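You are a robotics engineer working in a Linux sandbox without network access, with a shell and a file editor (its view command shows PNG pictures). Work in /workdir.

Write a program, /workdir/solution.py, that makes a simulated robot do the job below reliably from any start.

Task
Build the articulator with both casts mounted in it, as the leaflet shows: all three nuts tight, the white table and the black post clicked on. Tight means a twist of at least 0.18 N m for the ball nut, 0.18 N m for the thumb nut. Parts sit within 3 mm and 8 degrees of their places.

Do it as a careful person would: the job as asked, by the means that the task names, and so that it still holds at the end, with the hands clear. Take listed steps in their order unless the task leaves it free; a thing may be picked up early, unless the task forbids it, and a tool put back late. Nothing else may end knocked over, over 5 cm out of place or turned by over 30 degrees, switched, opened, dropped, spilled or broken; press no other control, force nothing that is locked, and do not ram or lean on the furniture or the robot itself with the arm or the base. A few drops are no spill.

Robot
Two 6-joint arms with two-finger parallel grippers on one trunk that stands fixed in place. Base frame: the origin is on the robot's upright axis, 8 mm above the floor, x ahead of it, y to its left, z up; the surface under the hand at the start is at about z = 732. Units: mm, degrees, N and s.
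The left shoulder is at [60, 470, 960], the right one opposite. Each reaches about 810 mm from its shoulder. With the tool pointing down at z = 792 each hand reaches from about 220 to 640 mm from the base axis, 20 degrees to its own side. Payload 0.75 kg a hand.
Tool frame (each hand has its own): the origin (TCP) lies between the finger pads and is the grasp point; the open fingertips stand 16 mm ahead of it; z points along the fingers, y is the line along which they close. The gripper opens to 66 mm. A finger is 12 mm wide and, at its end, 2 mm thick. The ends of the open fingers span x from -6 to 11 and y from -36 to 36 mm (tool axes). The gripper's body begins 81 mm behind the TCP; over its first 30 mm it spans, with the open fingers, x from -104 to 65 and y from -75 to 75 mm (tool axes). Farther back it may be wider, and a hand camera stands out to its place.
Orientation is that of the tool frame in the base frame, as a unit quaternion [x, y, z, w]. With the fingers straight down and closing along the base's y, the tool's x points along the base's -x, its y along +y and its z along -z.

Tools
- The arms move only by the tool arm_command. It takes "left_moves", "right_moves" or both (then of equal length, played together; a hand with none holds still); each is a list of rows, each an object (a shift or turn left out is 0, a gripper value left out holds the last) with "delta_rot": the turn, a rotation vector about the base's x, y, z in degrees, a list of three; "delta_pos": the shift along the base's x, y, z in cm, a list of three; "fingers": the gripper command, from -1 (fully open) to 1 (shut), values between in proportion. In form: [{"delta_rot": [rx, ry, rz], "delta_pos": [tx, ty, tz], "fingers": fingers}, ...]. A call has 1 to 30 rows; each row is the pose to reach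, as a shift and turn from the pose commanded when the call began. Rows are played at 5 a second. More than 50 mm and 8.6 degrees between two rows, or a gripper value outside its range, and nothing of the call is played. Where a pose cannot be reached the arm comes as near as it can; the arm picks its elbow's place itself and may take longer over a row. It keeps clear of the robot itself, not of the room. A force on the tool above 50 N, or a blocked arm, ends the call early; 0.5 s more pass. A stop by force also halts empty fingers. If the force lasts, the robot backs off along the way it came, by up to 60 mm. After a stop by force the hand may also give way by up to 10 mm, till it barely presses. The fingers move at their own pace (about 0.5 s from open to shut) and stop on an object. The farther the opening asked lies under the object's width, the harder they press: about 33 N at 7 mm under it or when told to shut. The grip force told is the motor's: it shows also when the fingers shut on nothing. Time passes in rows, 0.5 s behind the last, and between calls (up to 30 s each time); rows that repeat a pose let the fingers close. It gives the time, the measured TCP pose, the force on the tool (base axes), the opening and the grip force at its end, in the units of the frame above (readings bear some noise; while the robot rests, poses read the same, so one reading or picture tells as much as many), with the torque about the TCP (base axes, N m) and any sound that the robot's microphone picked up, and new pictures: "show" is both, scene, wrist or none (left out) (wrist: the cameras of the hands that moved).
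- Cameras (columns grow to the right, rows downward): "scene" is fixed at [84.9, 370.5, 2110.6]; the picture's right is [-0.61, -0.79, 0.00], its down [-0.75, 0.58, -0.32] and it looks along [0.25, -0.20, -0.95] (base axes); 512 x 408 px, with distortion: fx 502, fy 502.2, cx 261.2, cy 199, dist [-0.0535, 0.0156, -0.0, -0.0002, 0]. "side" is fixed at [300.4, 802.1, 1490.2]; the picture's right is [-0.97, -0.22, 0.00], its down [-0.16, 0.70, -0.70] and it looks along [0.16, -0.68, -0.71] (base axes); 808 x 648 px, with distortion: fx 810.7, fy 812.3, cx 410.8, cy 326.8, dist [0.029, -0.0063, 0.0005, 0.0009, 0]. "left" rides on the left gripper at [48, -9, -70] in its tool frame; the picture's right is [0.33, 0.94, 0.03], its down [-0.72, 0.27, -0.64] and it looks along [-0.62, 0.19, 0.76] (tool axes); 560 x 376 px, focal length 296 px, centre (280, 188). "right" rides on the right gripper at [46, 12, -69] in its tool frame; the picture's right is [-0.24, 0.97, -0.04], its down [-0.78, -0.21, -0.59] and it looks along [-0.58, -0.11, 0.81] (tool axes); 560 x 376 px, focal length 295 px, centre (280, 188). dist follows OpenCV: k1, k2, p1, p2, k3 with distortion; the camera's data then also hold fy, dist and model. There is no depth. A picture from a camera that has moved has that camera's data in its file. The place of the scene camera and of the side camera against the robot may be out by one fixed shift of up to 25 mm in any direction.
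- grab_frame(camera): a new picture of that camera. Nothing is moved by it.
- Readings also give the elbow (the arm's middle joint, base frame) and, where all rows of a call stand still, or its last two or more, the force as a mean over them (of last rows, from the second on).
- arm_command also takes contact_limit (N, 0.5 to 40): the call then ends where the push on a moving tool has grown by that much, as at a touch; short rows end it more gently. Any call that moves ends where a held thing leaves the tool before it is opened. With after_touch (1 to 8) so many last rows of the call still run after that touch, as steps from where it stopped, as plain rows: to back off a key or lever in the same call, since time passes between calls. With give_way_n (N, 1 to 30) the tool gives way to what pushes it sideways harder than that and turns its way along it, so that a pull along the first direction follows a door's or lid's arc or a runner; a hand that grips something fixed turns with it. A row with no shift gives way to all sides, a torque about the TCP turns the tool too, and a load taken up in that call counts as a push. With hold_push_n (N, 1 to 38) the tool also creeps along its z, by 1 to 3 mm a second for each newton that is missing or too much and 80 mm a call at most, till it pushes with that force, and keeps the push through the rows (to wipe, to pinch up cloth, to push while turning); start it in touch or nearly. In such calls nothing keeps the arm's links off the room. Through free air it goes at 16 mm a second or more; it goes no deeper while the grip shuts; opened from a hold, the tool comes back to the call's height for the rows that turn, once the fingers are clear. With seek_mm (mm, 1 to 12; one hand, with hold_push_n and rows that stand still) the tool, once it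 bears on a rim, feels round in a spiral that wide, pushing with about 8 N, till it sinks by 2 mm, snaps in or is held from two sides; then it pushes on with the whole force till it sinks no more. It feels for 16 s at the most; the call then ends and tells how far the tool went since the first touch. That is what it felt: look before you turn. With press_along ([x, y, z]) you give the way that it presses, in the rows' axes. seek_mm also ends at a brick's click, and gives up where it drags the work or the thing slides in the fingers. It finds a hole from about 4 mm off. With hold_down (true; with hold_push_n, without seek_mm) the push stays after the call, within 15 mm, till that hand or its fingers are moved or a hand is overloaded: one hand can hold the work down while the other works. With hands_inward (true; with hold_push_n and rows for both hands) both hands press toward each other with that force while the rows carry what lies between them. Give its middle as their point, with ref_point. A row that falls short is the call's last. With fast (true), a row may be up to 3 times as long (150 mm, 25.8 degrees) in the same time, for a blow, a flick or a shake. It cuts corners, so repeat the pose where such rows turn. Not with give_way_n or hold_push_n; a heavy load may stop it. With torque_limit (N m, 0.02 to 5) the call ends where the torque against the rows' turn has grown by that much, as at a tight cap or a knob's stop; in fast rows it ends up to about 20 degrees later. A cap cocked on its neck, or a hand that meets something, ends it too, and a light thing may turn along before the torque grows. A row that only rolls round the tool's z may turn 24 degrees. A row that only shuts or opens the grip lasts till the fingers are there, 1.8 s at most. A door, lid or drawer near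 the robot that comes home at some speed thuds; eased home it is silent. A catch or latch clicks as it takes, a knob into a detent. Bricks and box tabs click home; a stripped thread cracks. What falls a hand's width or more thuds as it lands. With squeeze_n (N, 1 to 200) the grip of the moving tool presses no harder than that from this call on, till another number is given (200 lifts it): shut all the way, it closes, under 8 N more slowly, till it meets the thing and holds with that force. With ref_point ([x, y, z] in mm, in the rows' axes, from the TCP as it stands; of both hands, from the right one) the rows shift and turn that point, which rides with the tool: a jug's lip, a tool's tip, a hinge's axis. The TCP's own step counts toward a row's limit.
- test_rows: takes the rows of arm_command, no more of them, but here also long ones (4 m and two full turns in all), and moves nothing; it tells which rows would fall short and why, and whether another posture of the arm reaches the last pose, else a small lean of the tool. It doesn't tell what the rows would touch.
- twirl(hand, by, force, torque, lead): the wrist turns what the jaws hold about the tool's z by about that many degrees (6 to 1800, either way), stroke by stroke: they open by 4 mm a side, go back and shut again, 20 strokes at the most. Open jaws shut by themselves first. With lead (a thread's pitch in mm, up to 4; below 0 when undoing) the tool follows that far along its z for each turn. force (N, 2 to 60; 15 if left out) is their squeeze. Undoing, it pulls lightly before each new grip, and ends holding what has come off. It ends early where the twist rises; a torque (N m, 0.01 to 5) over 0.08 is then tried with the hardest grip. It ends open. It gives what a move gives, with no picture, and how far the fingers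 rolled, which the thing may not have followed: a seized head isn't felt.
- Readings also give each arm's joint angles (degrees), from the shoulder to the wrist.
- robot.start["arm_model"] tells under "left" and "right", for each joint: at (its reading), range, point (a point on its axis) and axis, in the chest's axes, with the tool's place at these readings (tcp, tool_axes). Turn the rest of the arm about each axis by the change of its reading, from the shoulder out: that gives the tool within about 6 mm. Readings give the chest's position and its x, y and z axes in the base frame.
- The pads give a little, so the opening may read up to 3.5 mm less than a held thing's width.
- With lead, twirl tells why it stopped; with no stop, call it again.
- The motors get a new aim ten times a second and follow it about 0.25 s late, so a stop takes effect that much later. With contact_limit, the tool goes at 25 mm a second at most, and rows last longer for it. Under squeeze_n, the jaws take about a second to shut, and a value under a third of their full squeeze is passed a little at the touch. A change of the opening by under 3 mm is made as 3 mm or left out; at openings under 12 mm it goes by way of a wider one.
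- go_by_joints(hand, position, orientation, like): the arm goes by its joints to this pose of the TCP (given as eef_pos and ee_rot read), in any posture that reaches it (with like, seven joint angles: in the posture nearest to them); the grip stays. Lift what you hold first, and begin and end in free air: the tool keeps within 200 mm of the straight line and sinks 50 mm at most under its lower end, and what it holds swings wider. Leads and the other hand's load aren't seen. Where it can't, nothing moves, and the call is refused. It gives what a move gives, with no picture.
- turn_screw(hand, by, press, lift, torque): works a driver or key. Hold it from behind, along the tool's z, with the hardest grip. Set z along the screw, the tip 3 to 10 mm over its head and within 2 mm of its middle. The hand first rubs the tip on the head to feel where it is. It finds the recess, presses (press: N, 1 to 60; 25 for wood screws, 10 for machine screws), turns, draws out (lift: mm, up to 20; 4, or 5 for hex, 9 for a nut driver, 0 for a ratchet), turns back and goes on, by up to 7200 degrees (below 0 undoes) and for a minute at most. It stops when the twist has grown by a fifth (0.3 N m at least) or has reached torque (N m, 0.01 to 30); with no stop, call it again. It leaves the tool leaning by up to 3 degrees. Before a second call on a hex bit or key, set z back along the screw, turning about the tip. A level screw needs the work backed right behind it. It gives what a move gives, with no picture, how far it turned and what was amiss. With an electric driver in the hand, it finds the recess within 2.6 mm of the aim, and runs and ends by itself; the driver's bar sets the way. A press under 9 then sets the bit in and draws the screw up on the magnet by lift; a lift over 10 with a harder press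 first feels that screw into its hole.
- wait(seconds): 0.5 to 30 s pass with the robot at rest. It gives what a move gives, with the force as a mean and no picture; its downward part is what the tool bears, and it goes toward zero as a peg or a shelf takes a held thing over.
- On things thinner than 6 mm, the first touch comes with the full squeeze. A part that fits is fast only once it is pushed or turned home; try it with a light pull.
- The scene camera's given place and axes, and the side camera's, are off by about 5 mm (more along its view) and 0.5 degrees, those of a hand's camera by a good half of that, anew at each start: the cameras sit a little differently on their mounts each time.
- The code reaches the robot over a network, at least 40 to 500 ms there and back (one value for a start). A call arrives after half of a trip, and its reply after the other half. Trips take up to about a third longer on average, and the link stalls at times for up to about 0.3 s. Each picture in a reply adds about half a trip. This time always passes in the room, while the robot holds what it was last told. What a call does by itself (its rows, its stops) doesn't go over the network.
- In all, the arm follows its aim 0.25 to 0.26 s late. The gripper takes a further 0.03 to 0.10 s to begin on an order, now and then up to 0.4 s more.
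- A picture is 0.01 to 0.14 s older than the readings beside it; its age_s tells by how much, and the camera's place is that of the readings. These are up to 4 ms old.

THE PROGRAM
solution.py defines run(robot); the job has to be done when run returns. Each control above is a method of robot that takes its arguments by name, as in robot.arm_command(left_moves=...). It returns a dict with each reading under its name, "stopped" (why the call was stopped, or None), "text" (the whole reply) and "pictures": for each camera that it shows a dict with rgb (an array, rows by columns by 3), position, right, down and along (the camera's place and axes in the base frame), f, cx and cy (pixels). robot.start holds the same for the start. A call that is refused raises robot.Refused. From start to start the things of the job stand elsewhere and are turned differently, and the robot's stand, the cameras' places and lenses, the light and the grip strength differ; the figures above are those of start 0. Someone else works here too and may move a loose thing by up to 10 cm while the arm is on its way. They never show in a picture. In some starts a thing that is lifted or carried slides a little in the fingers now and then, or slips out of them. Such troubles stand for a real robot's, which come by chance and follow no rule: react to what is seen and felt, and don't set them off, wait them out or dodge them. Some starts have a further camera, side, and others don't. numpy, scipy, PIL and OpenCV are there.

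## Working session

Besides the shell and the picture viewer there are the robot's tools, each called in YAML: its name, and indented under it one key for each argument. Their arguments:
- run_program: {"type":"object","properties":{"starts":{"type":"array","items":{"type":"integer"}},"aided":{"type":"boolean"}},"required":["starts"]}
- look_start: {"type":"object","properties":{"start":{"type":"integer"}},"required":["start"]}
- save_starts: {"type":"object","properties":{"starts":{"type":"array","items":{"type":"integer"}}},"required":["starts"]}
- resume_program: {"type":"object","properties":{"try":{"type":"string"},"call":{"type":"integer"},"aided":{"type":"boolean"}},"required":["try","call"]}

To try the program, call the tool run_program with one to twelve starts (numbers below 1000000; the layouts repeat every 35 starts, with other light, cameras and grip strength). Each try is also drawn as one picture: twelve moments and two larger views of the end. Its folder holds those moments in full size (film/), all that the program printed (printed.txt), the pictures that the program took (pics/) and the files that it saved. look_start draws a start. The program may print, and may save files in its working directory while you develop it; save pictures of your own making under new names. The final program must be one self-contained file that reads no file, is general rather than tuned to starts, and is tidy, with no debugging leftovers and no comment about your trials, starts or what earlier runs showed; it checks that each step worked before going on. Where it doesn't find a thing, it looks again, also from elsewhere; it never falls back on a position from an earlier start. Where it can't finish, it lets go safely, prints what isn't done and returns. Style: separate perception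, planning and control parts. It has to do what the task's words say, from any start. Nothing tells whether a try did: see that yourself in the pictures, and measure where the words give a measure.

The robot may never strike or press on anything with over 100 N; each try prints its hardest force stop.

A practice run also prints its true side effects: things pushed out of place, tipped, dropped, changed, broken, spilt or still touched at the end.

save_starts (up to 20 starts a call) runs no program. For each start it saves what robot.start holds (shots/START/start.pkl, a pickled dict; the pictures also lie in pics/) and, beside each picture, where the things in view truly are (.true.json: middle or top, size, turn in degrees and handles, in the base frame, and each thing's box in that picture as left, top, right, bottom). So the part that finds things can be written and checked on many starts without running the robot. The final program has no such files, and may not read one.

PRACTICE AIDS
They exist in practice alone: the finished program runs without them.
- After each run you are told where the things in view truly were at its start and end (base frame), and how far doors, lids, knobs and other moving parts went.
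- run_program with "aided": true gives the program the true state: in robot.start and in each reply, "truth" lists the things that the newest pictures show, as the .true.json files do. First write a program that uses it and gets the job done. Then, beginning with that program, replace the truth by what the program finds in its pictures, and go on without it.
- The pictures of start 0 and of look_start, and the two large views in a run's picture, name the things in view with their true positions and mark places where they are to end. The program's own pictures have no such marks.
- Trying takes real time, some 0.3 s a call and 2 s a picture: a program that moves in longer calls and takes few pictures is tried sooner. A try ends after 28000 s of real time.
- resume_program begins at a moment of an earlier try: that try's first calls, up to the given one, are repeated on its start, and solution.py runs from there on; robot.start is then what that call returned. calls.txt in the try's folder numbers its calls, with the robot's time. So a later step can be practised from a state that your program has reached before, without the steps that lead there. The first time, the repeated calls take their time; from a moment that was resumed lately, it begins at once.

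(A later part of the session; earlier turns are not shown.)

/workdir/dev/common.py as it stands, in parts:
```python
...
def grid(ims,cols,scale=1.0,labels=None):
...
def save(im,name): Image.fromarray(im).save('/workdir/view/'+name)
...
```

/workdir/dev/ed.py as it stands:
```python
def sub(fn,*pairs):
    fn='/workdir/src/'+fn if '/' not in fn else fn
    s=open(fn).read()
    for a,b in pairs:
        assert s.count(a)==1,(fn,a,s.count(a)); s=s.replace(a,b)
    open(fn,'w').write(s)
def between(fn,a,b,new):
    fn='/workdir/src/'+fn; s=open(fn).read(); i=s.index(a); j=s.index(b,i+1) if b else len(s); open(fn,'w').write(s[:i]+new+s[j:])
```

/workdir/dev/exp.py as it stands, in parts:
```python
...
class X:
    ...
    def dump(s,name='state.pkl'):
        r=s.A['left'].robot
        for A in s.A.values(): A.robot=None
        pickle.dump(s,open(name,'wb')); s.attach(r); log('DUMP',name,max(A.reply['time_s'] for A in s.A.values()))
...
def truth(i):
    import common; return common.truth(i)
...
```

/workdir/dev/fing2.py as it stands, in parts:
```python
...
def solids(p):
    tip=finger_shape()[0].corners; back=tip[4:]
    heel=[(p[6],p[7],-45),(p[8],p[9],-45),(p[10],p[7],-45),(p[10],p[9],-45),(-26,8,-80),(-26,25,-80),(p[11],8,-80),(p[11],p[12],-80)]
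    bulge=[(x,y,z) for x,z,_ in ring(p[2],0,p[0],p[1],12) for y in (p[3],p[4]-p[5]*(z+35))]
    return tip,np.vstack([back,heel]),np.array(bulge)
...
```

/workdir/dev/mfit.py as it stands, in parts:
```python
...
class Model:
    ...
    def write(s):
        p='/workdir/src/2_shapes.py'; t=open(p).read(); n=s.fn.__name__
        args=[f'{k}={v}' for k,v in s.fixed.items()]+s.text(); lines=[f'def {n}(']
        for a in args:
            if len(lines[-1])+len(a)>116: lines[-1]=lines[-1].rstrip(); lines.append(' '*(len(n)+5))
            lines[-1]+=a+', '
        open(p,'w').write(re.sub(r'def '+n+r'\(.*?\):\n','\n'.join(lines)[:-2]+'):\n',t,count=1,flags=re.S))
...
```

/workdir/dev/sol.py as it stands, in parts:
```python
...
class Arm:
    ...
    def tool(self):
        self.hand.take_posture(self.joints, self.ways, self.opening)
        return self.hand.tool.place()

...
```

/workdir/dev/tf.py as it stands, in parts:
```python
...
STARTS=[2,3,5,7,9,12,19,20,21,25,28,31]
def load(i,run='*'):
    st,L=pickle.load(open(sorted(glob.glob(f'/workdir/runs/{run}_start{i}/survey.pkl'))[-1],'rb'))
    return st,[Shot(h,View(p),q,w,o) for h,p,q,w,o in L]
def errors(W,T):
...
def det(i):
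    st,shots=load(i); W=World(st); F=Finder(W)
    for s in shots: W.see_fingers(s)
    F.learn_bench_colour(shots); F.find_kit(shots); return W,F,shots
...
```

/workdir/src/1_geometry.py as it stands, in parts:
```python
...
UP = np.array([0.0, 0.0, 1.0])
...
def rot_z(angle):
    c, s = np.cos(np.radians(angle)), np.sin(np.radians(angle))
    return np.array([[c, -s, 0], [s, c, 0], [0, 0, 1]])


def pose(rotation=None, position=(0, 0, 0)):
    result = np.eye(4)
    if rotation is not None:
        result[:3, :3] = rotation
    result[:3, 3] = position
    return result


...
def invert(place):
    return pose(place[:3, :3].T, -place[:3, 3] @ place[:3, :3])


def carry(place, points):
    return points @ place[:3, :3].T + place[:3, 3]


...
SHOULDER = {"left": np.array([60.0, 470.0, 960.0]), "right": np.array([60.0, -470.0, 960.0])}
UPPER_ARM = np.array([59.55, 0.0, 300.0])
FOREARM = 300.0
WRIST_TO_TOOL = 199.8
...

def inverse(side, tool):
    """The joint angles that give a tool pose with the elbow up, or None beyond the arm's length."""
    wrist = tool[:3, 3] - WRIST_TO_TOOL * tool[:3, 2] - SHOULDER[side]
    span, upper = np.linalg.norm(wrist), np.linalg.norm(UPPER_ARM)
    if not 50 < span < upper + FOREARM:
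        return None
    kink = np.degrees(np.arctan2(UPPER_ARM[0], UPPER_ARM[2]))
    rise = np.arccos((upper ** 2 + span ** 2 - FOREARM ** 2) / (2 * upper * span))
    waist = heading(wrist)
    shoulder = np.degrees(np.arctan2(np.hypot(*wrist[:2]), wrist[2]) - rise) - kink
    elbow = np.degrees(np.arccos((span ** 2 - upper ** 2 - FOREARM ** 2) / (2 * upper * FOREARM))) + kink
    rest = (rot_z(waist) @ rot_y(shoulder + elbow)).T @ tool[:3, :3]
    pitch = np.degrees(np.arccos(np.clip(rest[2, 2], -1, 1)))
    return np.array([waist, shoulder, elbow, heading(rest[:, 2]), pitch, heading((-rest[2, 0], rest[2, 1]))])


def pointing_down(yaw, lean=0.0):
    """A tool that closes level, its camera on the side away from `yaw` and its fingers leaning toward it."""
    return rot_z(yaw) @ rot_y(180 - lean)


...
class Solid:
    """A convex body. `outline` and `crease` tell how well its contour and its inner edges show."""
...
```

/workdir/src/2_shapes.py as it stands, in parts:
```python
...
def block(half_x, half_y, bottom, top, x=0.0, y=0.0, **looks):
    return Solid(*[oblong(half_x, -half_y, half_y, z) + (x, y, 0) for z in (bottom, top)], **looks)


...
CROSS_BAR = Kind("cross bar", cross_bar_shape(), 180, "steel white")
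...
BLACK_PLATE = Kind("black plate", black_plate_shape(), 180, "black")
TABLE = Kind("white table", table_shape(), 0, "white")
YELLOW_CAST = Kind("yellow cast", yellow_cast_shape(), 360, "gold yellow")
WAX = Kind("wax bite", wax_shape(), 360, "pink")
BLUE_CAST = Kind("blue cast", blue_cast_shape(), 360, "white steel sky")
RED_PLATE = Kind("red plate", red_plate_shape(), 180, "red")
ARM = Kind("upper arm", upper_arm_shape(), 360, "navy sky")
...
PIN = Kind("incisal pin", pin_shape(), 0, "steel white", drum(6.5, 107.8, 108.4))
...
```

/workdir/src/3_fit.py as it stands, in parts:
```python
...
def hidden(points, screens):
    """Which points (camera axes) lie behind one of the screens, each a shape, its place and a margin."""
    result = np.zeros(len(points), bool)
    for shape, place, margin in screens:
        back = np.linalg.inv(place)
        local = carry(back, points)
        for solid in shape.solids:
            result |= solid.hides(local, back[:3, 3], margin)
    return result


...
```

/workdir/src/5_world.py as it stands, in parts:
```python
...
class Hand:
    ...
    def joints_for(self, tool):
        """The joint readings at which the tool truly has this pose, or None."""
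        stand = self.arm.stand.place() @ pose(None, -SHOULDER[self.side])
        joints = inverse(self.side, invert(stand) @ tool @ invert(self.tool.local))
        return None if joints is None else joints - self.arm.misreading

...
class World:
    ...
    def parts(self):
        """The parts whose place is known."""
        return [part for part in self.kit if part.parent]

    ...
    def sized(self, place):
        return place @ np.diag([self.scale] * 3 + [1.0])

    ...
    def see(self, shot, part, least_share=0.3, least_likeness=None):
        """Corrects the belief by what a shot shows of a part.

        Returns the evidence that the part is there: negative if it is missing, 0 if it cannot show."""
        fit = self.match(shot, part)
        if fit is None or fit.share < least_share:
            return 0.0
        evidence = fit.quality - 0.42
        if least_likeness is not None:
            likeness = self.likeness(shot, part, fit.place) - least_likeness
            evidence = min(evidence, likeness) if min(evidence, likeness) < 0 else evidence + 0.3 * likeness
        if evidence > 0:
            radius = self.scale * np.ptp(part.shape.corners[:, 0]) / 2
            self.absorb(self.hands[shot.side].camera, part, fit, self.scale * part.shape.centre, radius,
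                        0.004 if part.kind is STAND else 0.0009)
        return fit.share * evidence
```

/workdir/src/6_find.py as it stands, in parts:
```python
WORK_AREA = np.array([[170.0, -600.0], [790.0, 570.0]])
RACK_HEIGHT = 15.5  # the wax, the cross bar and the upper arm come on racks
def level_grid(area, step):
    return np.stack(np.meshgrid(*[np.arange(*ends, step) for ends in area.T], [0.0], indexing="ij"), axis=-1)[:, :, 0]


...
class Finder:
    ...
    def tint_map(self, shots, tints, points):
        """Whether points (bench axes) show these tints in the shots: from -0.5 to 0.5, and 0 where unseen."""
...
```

View /workdir/view/a.png

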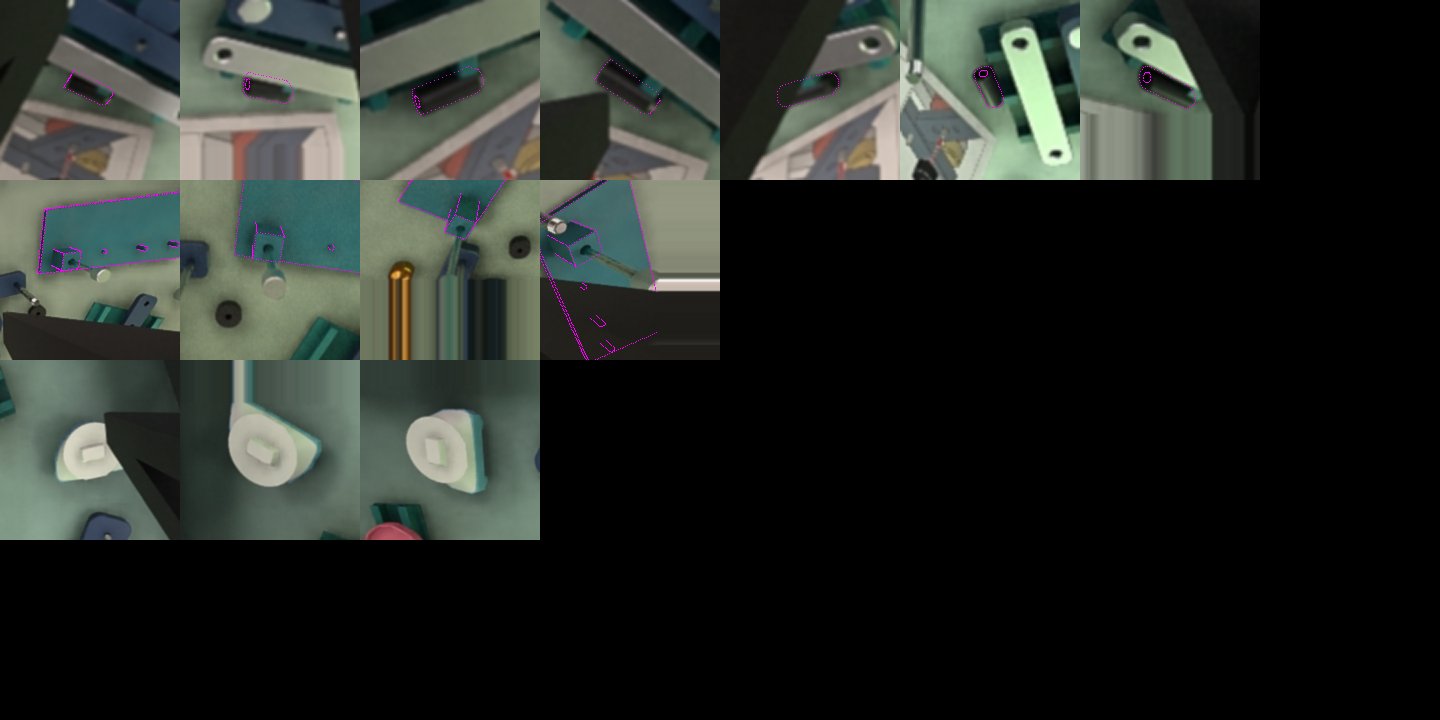

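```bash
cd /workdir; cat dev/e_screw.py; cut -c1-200 runs/022_start0/log.txt | sed 's/  */ /g' | head -24; cut -c1-170 runs/023_start0/log.txt | sed 's/  */ /g'| head -14
```

```text
import sys; sys.path.insert(0,'/workdir/dev')
from exp import *
def run(robot):
    x=pickle.load(open('/workdir/runs/014_start0/s2.pkl','rb')).attach(robot); A=x.A['left']; B=x.A['right']
    n=x.P['ball nut'][0]; F=x.P['frame'][0]
    def rep(tag):
        r=A.reply; T={t['name']:t for t in r.get('truth',[]) if t['centre'][2]>770}
        log(tag,r['time_s'],'q',A.joints,'tip',carry(A.tool,np.array([0,0,17.])),'F',r['left_ft_force'],'T',r['left_torque'],'w',A.opening,r['stopped'],[(T[k]['centre'],T[k]['yaw'],T[k].get('tilt')) for k in ('ball nut','articulator frame') if k in T],r['text'].split('chest axes')[-1][60:400].replace('\n','|')[:200] if 'sound' in r['text'] or 'heard' in r['text'] else '')
    def roll(to,**kw):
        a=A.aim.copy(); a[5]=to; A.play([a,a],show='wrist',**kw)
    rep('start'); log(A.reply['text'])
    for k in range(3):
        for to in np.linspace(A.aim[5],165,4)[1:]:
            roll(to); rep('turn')
        x.look(A,[],'turned')
        if k==2: break
        pressed=A.aim.copy(); G=A.tool
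        A.play([A.joints+A.lead(A.joints,np.zeros(6))]*2); A.play([A.aim]*2,opening=36,show='wrist'); rep('open')
        roll(-165); rep('back'); A.play([A.aim]*2,opening=0,show='wrist'); rep('shut')
        A.move(shift(z=-4)@A.tool,3,free=False,show='wrist'); rep('press')
    log(A.reply['text'])
    x.dump('s3.pkl')
turn 165 tip [508.7 136.6 833.2] F [ 6. -4. 3.] T 0.05 lag 0.4 w 23.6 
 look 35 back ball nut:q0.56 s1.00 d[-0.2 -0.2 0.2 -0.8 -0.7 0.2]
shut 165 tip [509.1 136.4 832.7] F [ 5. -3. 6.] T 0.02 lag 0.0 w 23.6 (509.0, 136.0, 844.0, -64.0, 0) (447.0, 89.0, 782.0, -97.0, 0) 
 nut [509.4 136.5 831.9]
DUMP t0.pkl 250.4
turn 495 tip [508.6 136.8 831.9] F [-5. 4. -7.] T 0.07 lag 0.2 w 23.6 
shut 495 tip [508.1 137.7 831.9] F [ 3. -4. 7.] T 0.02 lag 0.0 w 23.8 (509.0, 136.0, 842.0, -34.0, 0) (447.0, 89.0, 782.0, -96.0, 0) 
 nut [509.5 136.5 831.2]
DUMP t1.pkl 264.6
turn 825 tip [507.3 137.4 831.2] F [-14. 10. -8.] T 0.02 lag 0.4 w 23.8 
shut 825 tip [508.5 137.2 830.8] F [-6. 5. 1.] T 0.01 lag -0.1 w 23.6 (509.0, 136.0, 841.0, -4.0, 0) (447.0, 89.0, 782.0, -96.0, 0) 
 nut [509.1 136.5 830.5]
DUMP t2.pkl 278.8
turn 1155 tip [508.1 137.4 830.1] F [ 5. -4. -4.] T 0.04 lag 0.3 w 23.6 
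shut 1155 tip [507.3 138.3 825.8] F [-12. 9. 1.] T 0.02 lag 0.1 w 23.8 (509.0, 136.0, 840.0, 26.0, 0) (447.0, 89.0, 782.0, -96.0, 0) 
 nut [509. 136.5 829.2]
DUMP t3.pkl 292.9
turn 1485 tip [506.3 138.9 824.9] F [ 6. -5. 0.] T 0.03 lag 0.3 w 23.8 
shut 1485 tip [509.1 136.1 829.1] F [-7. 6. 2.] T -0.01 lag 0.1 w 23.6 (508.0, 137.0, 839.0, 56.0, 0) (447.0, 90.0, 782.0, -96.0, 0) 
 nut [508.7 137.3 828.4]
DUMP t4.pkl 307.1
turn 1815 tip [508.8 138.6 828. ] F [-5. 4. -8.] T 0.04 lag 0.3 w 23.6 
 look 36 back ball nut:q0.58 s1.00 d[-1.1 0.1 -0.6 -0.1 -0. -0.2]
shut 1815 tip [507.8 138.3 826.6] F [-9. 7. 0.] T 0.01 lag 0.1 w 23.6 (507.0, 139.0, 838.0, 87.0, 0) (447.0, 90.0, 782.0, -95.0, 0) 
shut tip [506.99 138.62 825.59] F [ 15. -11. 0.] T -0.02 roll -148 lag 0.6 w 24.1 (507.0, 139.0, 837.0, 118.0, 0) (447.0, 90.0, 782.0, -95.0, 0) B [404.9, 87.9, 762.8
reck [-0.46 1.43 0.59 0.47 0.23 -0.49]
reck [ 0. 1.98 0.76 -0.08 -0.39 0.01]
stop tip [505.55 140.06 824.92] F [2. 0. 5.] T -0.17 roll -15 lag 0.0 w 23.8 stopped in row 19 (left hand): the torque grew by the amount asked; the commanded pose is now
[4.4, 7.3, 24.0]
step tip [505.59 139.99 825.02] F [ 7. -5. 3.] T 0.29 roll -12 lag 2.9 w 23.8 (507.0, 139.0, 837.0, -9.0, 0) (447.0, 90.0, 782.0, -95.0, 0) B [405.0, 87.8, 762.9] [4.2
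step tip [505.92 139.81 824.9 ] F [12. -9. 5.] T 0.38 roll -6 lag 3.2 w 23.8 (507.0, 139.0, 837.0, -13.0, 0) (447.0, 90.0, 782.0, -95.0, 0) B [405.0, 87.8, 762.9] [3.7
open tip [505.92 139.87 824.89] F [-1. 1. 0.] T 0.01 roll -7 lag 0.8 w 39.8 (507.0, 139.0, 837.0, -13.0, 0) (447.0, 90.0, 782.0, -95.0, 0) B [405.0, 87.8, 762.9] [2.6
DUMP f.pkl 370.9
left [ 0.11 0.71 0.71 0.05 -0.08 -0.95] [0.68 1.04 2.29 0.09 0.11 0.18]
right [-0.56 0.45 -0.5 -0.03 -0.04 0.28] [1.16 1.04 2.35 0.13 0.19 0.33]
DUMP g.pkl 399.0
```

```bash
cd /workdir/dev; export OPENBLAS_NUM_THREADS=1; rm -f ../view/a.png; python - <<'E'
from ed import *
between('1_geometry.py','def inverse(','def pointing_down','''def inverse(side, tools):
    """The joint angles that give tool poses with the elbow up. Beyond its length the arm is stretched."""
    x, y, z = np.moveaxis(tools[..., :3, 3] - WRIST_TO_TOOL * tools[..., :3, 2] - SHOULDER[side], -1, 0)
    upper, kink = np.linalg.norm(UPPER_ARM), np.arctan2(UPPER_ARM[0], UPPER_ARM[2])
    span = np.clip(np.sqrt(x * x + y * y + z * z), 50, upper + FOREARM - 0.01)
    waist = np.arctan2(y, x)
    shoulder = np.arctan2(np.hypot(x, y), z) - np.arccos((upper ** 2 + span ** 2 - FOREARM ** 2) / (2 * upper * span)) - kink
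    elbow = np.arccos((span ** 2 - upper ** 2 - FOREARM ** 2) / (2 * upper * FOREARM)) + kink
    ahead, left, up = np.moveaxis(tools[..., :3, :3], (-2, -1), (0, 1))
    ahead, left = np.cos(waist) * ahead + np.sin(waist) * left, np.cos(waist) * left - np.sin(waist) * ahead
    dip = shoulder + elbow
    ahead, up = np.cos(dip) * ahead - np.sin(dip) * up, np.sin(dip) * ahead + np.cos(dip) * up
    return np.degrees(np.stack([waist, shoulder, elbow, np.arctan2(left[2], ahead[2]),
                                np.arccos(np.clip(up[2], -1, 1)), np.arctan2(up[1], -up[0])], axis=-1))


''')
sub('1_geometry.py',('''    return pose(place[:3, :3].T, -place[:3, 3] @ place[:3, :3])''','''    return np.linalg.inv(place)'''))
sub('3_fit.py',('back = np.linalg.inv(place)','back = invert(place)'))
sub('5_world.py',('''pose, or None."""''','''pose."""'''),('''        joints = inverse(self.side, invert(stand) @ tool @ invert(self.tool.local))
        return None if joints is None else joints - self.arm.misreading''','''        return inverse(self.side, invert(stand) @ tool @ invert(self.tool.local)) - self.arm.misreading'''),
('if least_likeness is not None:','if least_likeness is not None and part.kind is not PIN:'))
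sub('2_shapes.py',('"white steel sky"','"white steel floor sky"'),('0, "white")','0, "white steel floor")'))
E
cat >> ../src/6_find.py <<'E'


def disc(radius):
    return cv2.getStructuringElement(cv2.MORPH_ELLIPSE, (2 * radius + 1,) * 2)


class BenchMap:
    """Where the bench is bare, and what stands on it or near it besides the parts."""

    STEP = 2.5
    ROBOT_FOOT = block(200, 900, 700, 843, -25)

    def __init__(self, finder, shots):
        self.world = finder.world
        self.spots = level_grid(WORK_AREA, self.STEP)
        bare = np.uint8(finder.tint_map(shots, ("bench", "shade"), self.spots) > 0.02)
        racks = np.uint8(finder.tint_map(shots, ("teal",), self.spots + 10 * UP) > 0.02)
        paper = finder.tint_map(shots, ("white", "steel", "floor"), self.spots)
        self.solids = [self.ROBOT_FOOT, *self.find_leaflet(bare, paper)]
        perched = [part for part in self.world.parts if part.kind in (WAX, CROSS_BAR, ARM)]
        standing = self.footprints({part: part.place() for part in self.world.parts if part not in perched})
        covered = self.footprints({part: part.place() for part in perched})
        racks = cv2.morphologyEx(racks & ~cv2.dilate(standing, disc(3)), cv2.MORPH_OPEN, disc(1))
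        racks = cv2.morphologyEx(racks | covered, cv2.MORPH_CLOSE, disc(3))
        self.bare = cv2.morphologyEx(bare | cv2.dilate(standing, disc(2)), cv2.MORPH_CLOSE, disc(4)) & ~racks
        tall = (1 - cv2.morphologyEx(self.bare | racks, cv2.MORPH_CLOSE, disc(6))) * (self.spots[..., 0] > 520)
        for leaflet in self.solids[1:]:
            tall &= ~cv2.dilate(self.draw([leaflet.corners]), disc(4))
        tall = np.minimum(15 * tall + 2 * self.STEP * cv2.distanceTransform(tall, cv2.DIST_L2, 3), 160)
        self.heights = np.maximum(np.float32(RACK_HEIGHT * racks), tall)

    def find_leaflet(self, bare, paper):
        """The wedge under the leaflet, which leans back from a long straight edge of paper on the bench."""
        foot = self.spots[2:-2][(paper[4:] > 0.05) & (bare[:-4] > 0)]
        foot = foot[(np.abs(foot[:, 0] - 620) < 140) & (np.abs(foot[:, 1]) < 380)]
        bins = np.arange(300.0, 900.0, 2.0)
        votes = [(counts.max(), yaw, bins[counts.argmax()] + 1) for yaw in np.arange(-30, 30, 0.5)
                 for counts in [np.convolve(np.histogram(foot @ rot_z(yaw)[:, 0], bins)[0], np.ones(3), "same")]]
        count, yaw, distance = max(votes)
        if count < 40:
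            return []
        points = self.spots @ rot_z(yaw)
        strip = np.abs(points[..., 0] - distance - 9) < 6
        order = np.argsort(points[strip][:, 1])
        along, total = points[strip][order, 1], np.cumsum(1 - 2.0 * bare[strip][order] * (paper[strip][order] < 0))
        middle = np.searchsorted(along, np.median([y for x, y, _ in foot @ rot_z(yaw) if abs(x - distance) < 4]))
        ends = along[total[:middle + 1].argmin()], along[middle + total[middle:].argmax()]
        corners = [(distance + back, y, z) for y in ends for back, z in ((0, 0), (150, 0), (150, 275))]
        return [Solid(carry(self.world.bench.place() @ pose(rot_z(yaw)), np.array(corners)))]

    def cells(self, points):
        return (points[..., 1::-1] - WORK_AREA[0, ::-1]) / self.STEP

    def read(self, layer, points):
        column, row = np.moveaxis(np.clip(np.rint(self.cells(points)), 0, np.array(layer.shape[::-1]) - 1).astype(int), -1, 0)
        return layer[row, column]

    def draw(self, bodies):
        mask = np.zeros(self.spots.shape[:2], np.uint8)
        for corners in bodies:
            cv2.fillConvexPoly(mask, cv2.convexHull(np.int32(8 * self.cells(corners))), 1, shift=3)
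        return mask

    def footprints(self, layout):
        return self.draw(carry(self.world.sized(place), solid.corners)
                         for part, place in layout.items() for solid in part.shape.solids)

    def room(self, layout):
        """For each spot, how far the bare bench reaches around it."""
        free = cv2.copyMakeBorder((self.bare & ~self.footprints(layout))[1:-1, 1:-1], 1, 1, 1, 1, cv2.BORDER_CONSTANT)
        return self.STEP * cv2.distanceTransform(free, cv2.DIST_L2, 5)
E
../build.sh; cat > tm.py <<'E'
from tf import *
for i in map(int,sys.argv[1:]):
    W,F,shots=det(i); print(i,errors(W,common.truth(i%35))[1:],np.array([getattr(p,'ev',0) for p in W.kit]),flush=True); B=BenchMap(F,shots); pickle.dump((W,B),open(f'/tmp/wb{i}.pkl','wb'))
E
cat >> tf.py <<'E'
def mapim(W,B):
    im=np.dstack([np.clip(B.heights*1.2+60*(B.heights>0),0,255),B.bare*110,B.bare*0]).astype(np.uint8)
    im[B.footprints({p:p.place() for p in W.parts})>0]=(90,90,255)
    for s in B.solids[1:]: im[B.draw([s.corners])>0]|=np.uint8((0,128,200))
    return im[::-1,::-1].copy()
E
python tm.py 2 3 5 7 9 12 > /tmp/a.txt 2>&1 & python tm.py 19 20 21 25 28 31 >/tmp/b.txt 2>&1; wait; cat /tmp/a.txt /tmp/b.txt; python -c "
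from tf import *
save(grid([mapim(*pickle.load(open(f'/tmp/wb{i}.pkl','rb'))) for i in STARTS],3,1,STARTS),'a.png')"
```

```text
2 ['MISSING incisal pin'] [2.4 2.5 1.5 3.  1.7 1.9 0.  2.5 1.3 2.4 2.  2.  3.5 1.8 3.4 1.  0.7]
3 ['black post [-0.5 -0.5 -0.1] -94 -0'] [3.3 2.6 2.5 2.7 2.  1.4 0.  2.6 1.9 2.  2.5 2.3 3.7 2.  1.6 2.  1.9]
5 [] [2.  1.4 1.1 2.1 2.  1.6 0.  0.5 0.5 2.5 1.8 1.6 3.1 3.  2.4 1.7 1.1]
7 [] [2.5 2.9 1.8 2.1 1.4 1.5 0.  1.9 1.1 1.5 2.1 1.9 2.  1.1 1.5 2.1 1.5]
9 ['MISSING red plate'] [1.4 0.  1.7 2.2 2.2 2.2 0.  1.8 0.4 2.6 3.3 1.9 1.5 1.9 3.7 1.8 1.7]
12 ['MISSING incisal pin'] [1.9 1.5 1.1 2.5 3.1 2.2 0.  2.4 1.2 2.7 2.6 2.4 4.2 1.9 1.7 2.1 2. ]
19 [] [2.  2.7 1.9 3.2 2.2 1.6 0.  3.1 1.5 1.8 2.5 2.2 3.1 1.8 4.3 2.5 1. ]
20 ['cross bar [-0.3  0.1 -0.1] -0 4'] [2.  2.3 3.7 2.1 1.5 1.1 0.  2.3 1.8 1.6 0.7 0.7 3.9 1.4 1.6 1.6 0.6]
21 ['black post [-1.8 -0.5 -0.1] 178 -1'] [2.9 2.2 1.1 2.3 2.4 2.  0.  3.  2.1 2.2 2.3 2.2 2.8 2.5 1.2 1.9 1.5]
25 [] [2.6 2.4 2.2 3.1 2.5 1.7 0.  3.  1.9 1.3 1.9 1.9 1.6 1.4 2.2 1.4 1.4]
28 [] [2.  2.5 2.  2.2 1.4 1.5 0.  2.  1.9 2.3 2.4 1.5 2.2 1.4 2.1 1.8 0.3]
31 ['MISSING pin stand', 'MISSING incisal pin', 'MISSING column'] [1.  3.7 1.5 2.  1.4 0.  0.  1.2 1.6 2.2 2.4 1.6 2.7 0.3 1.7 1.2 0. ]
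```

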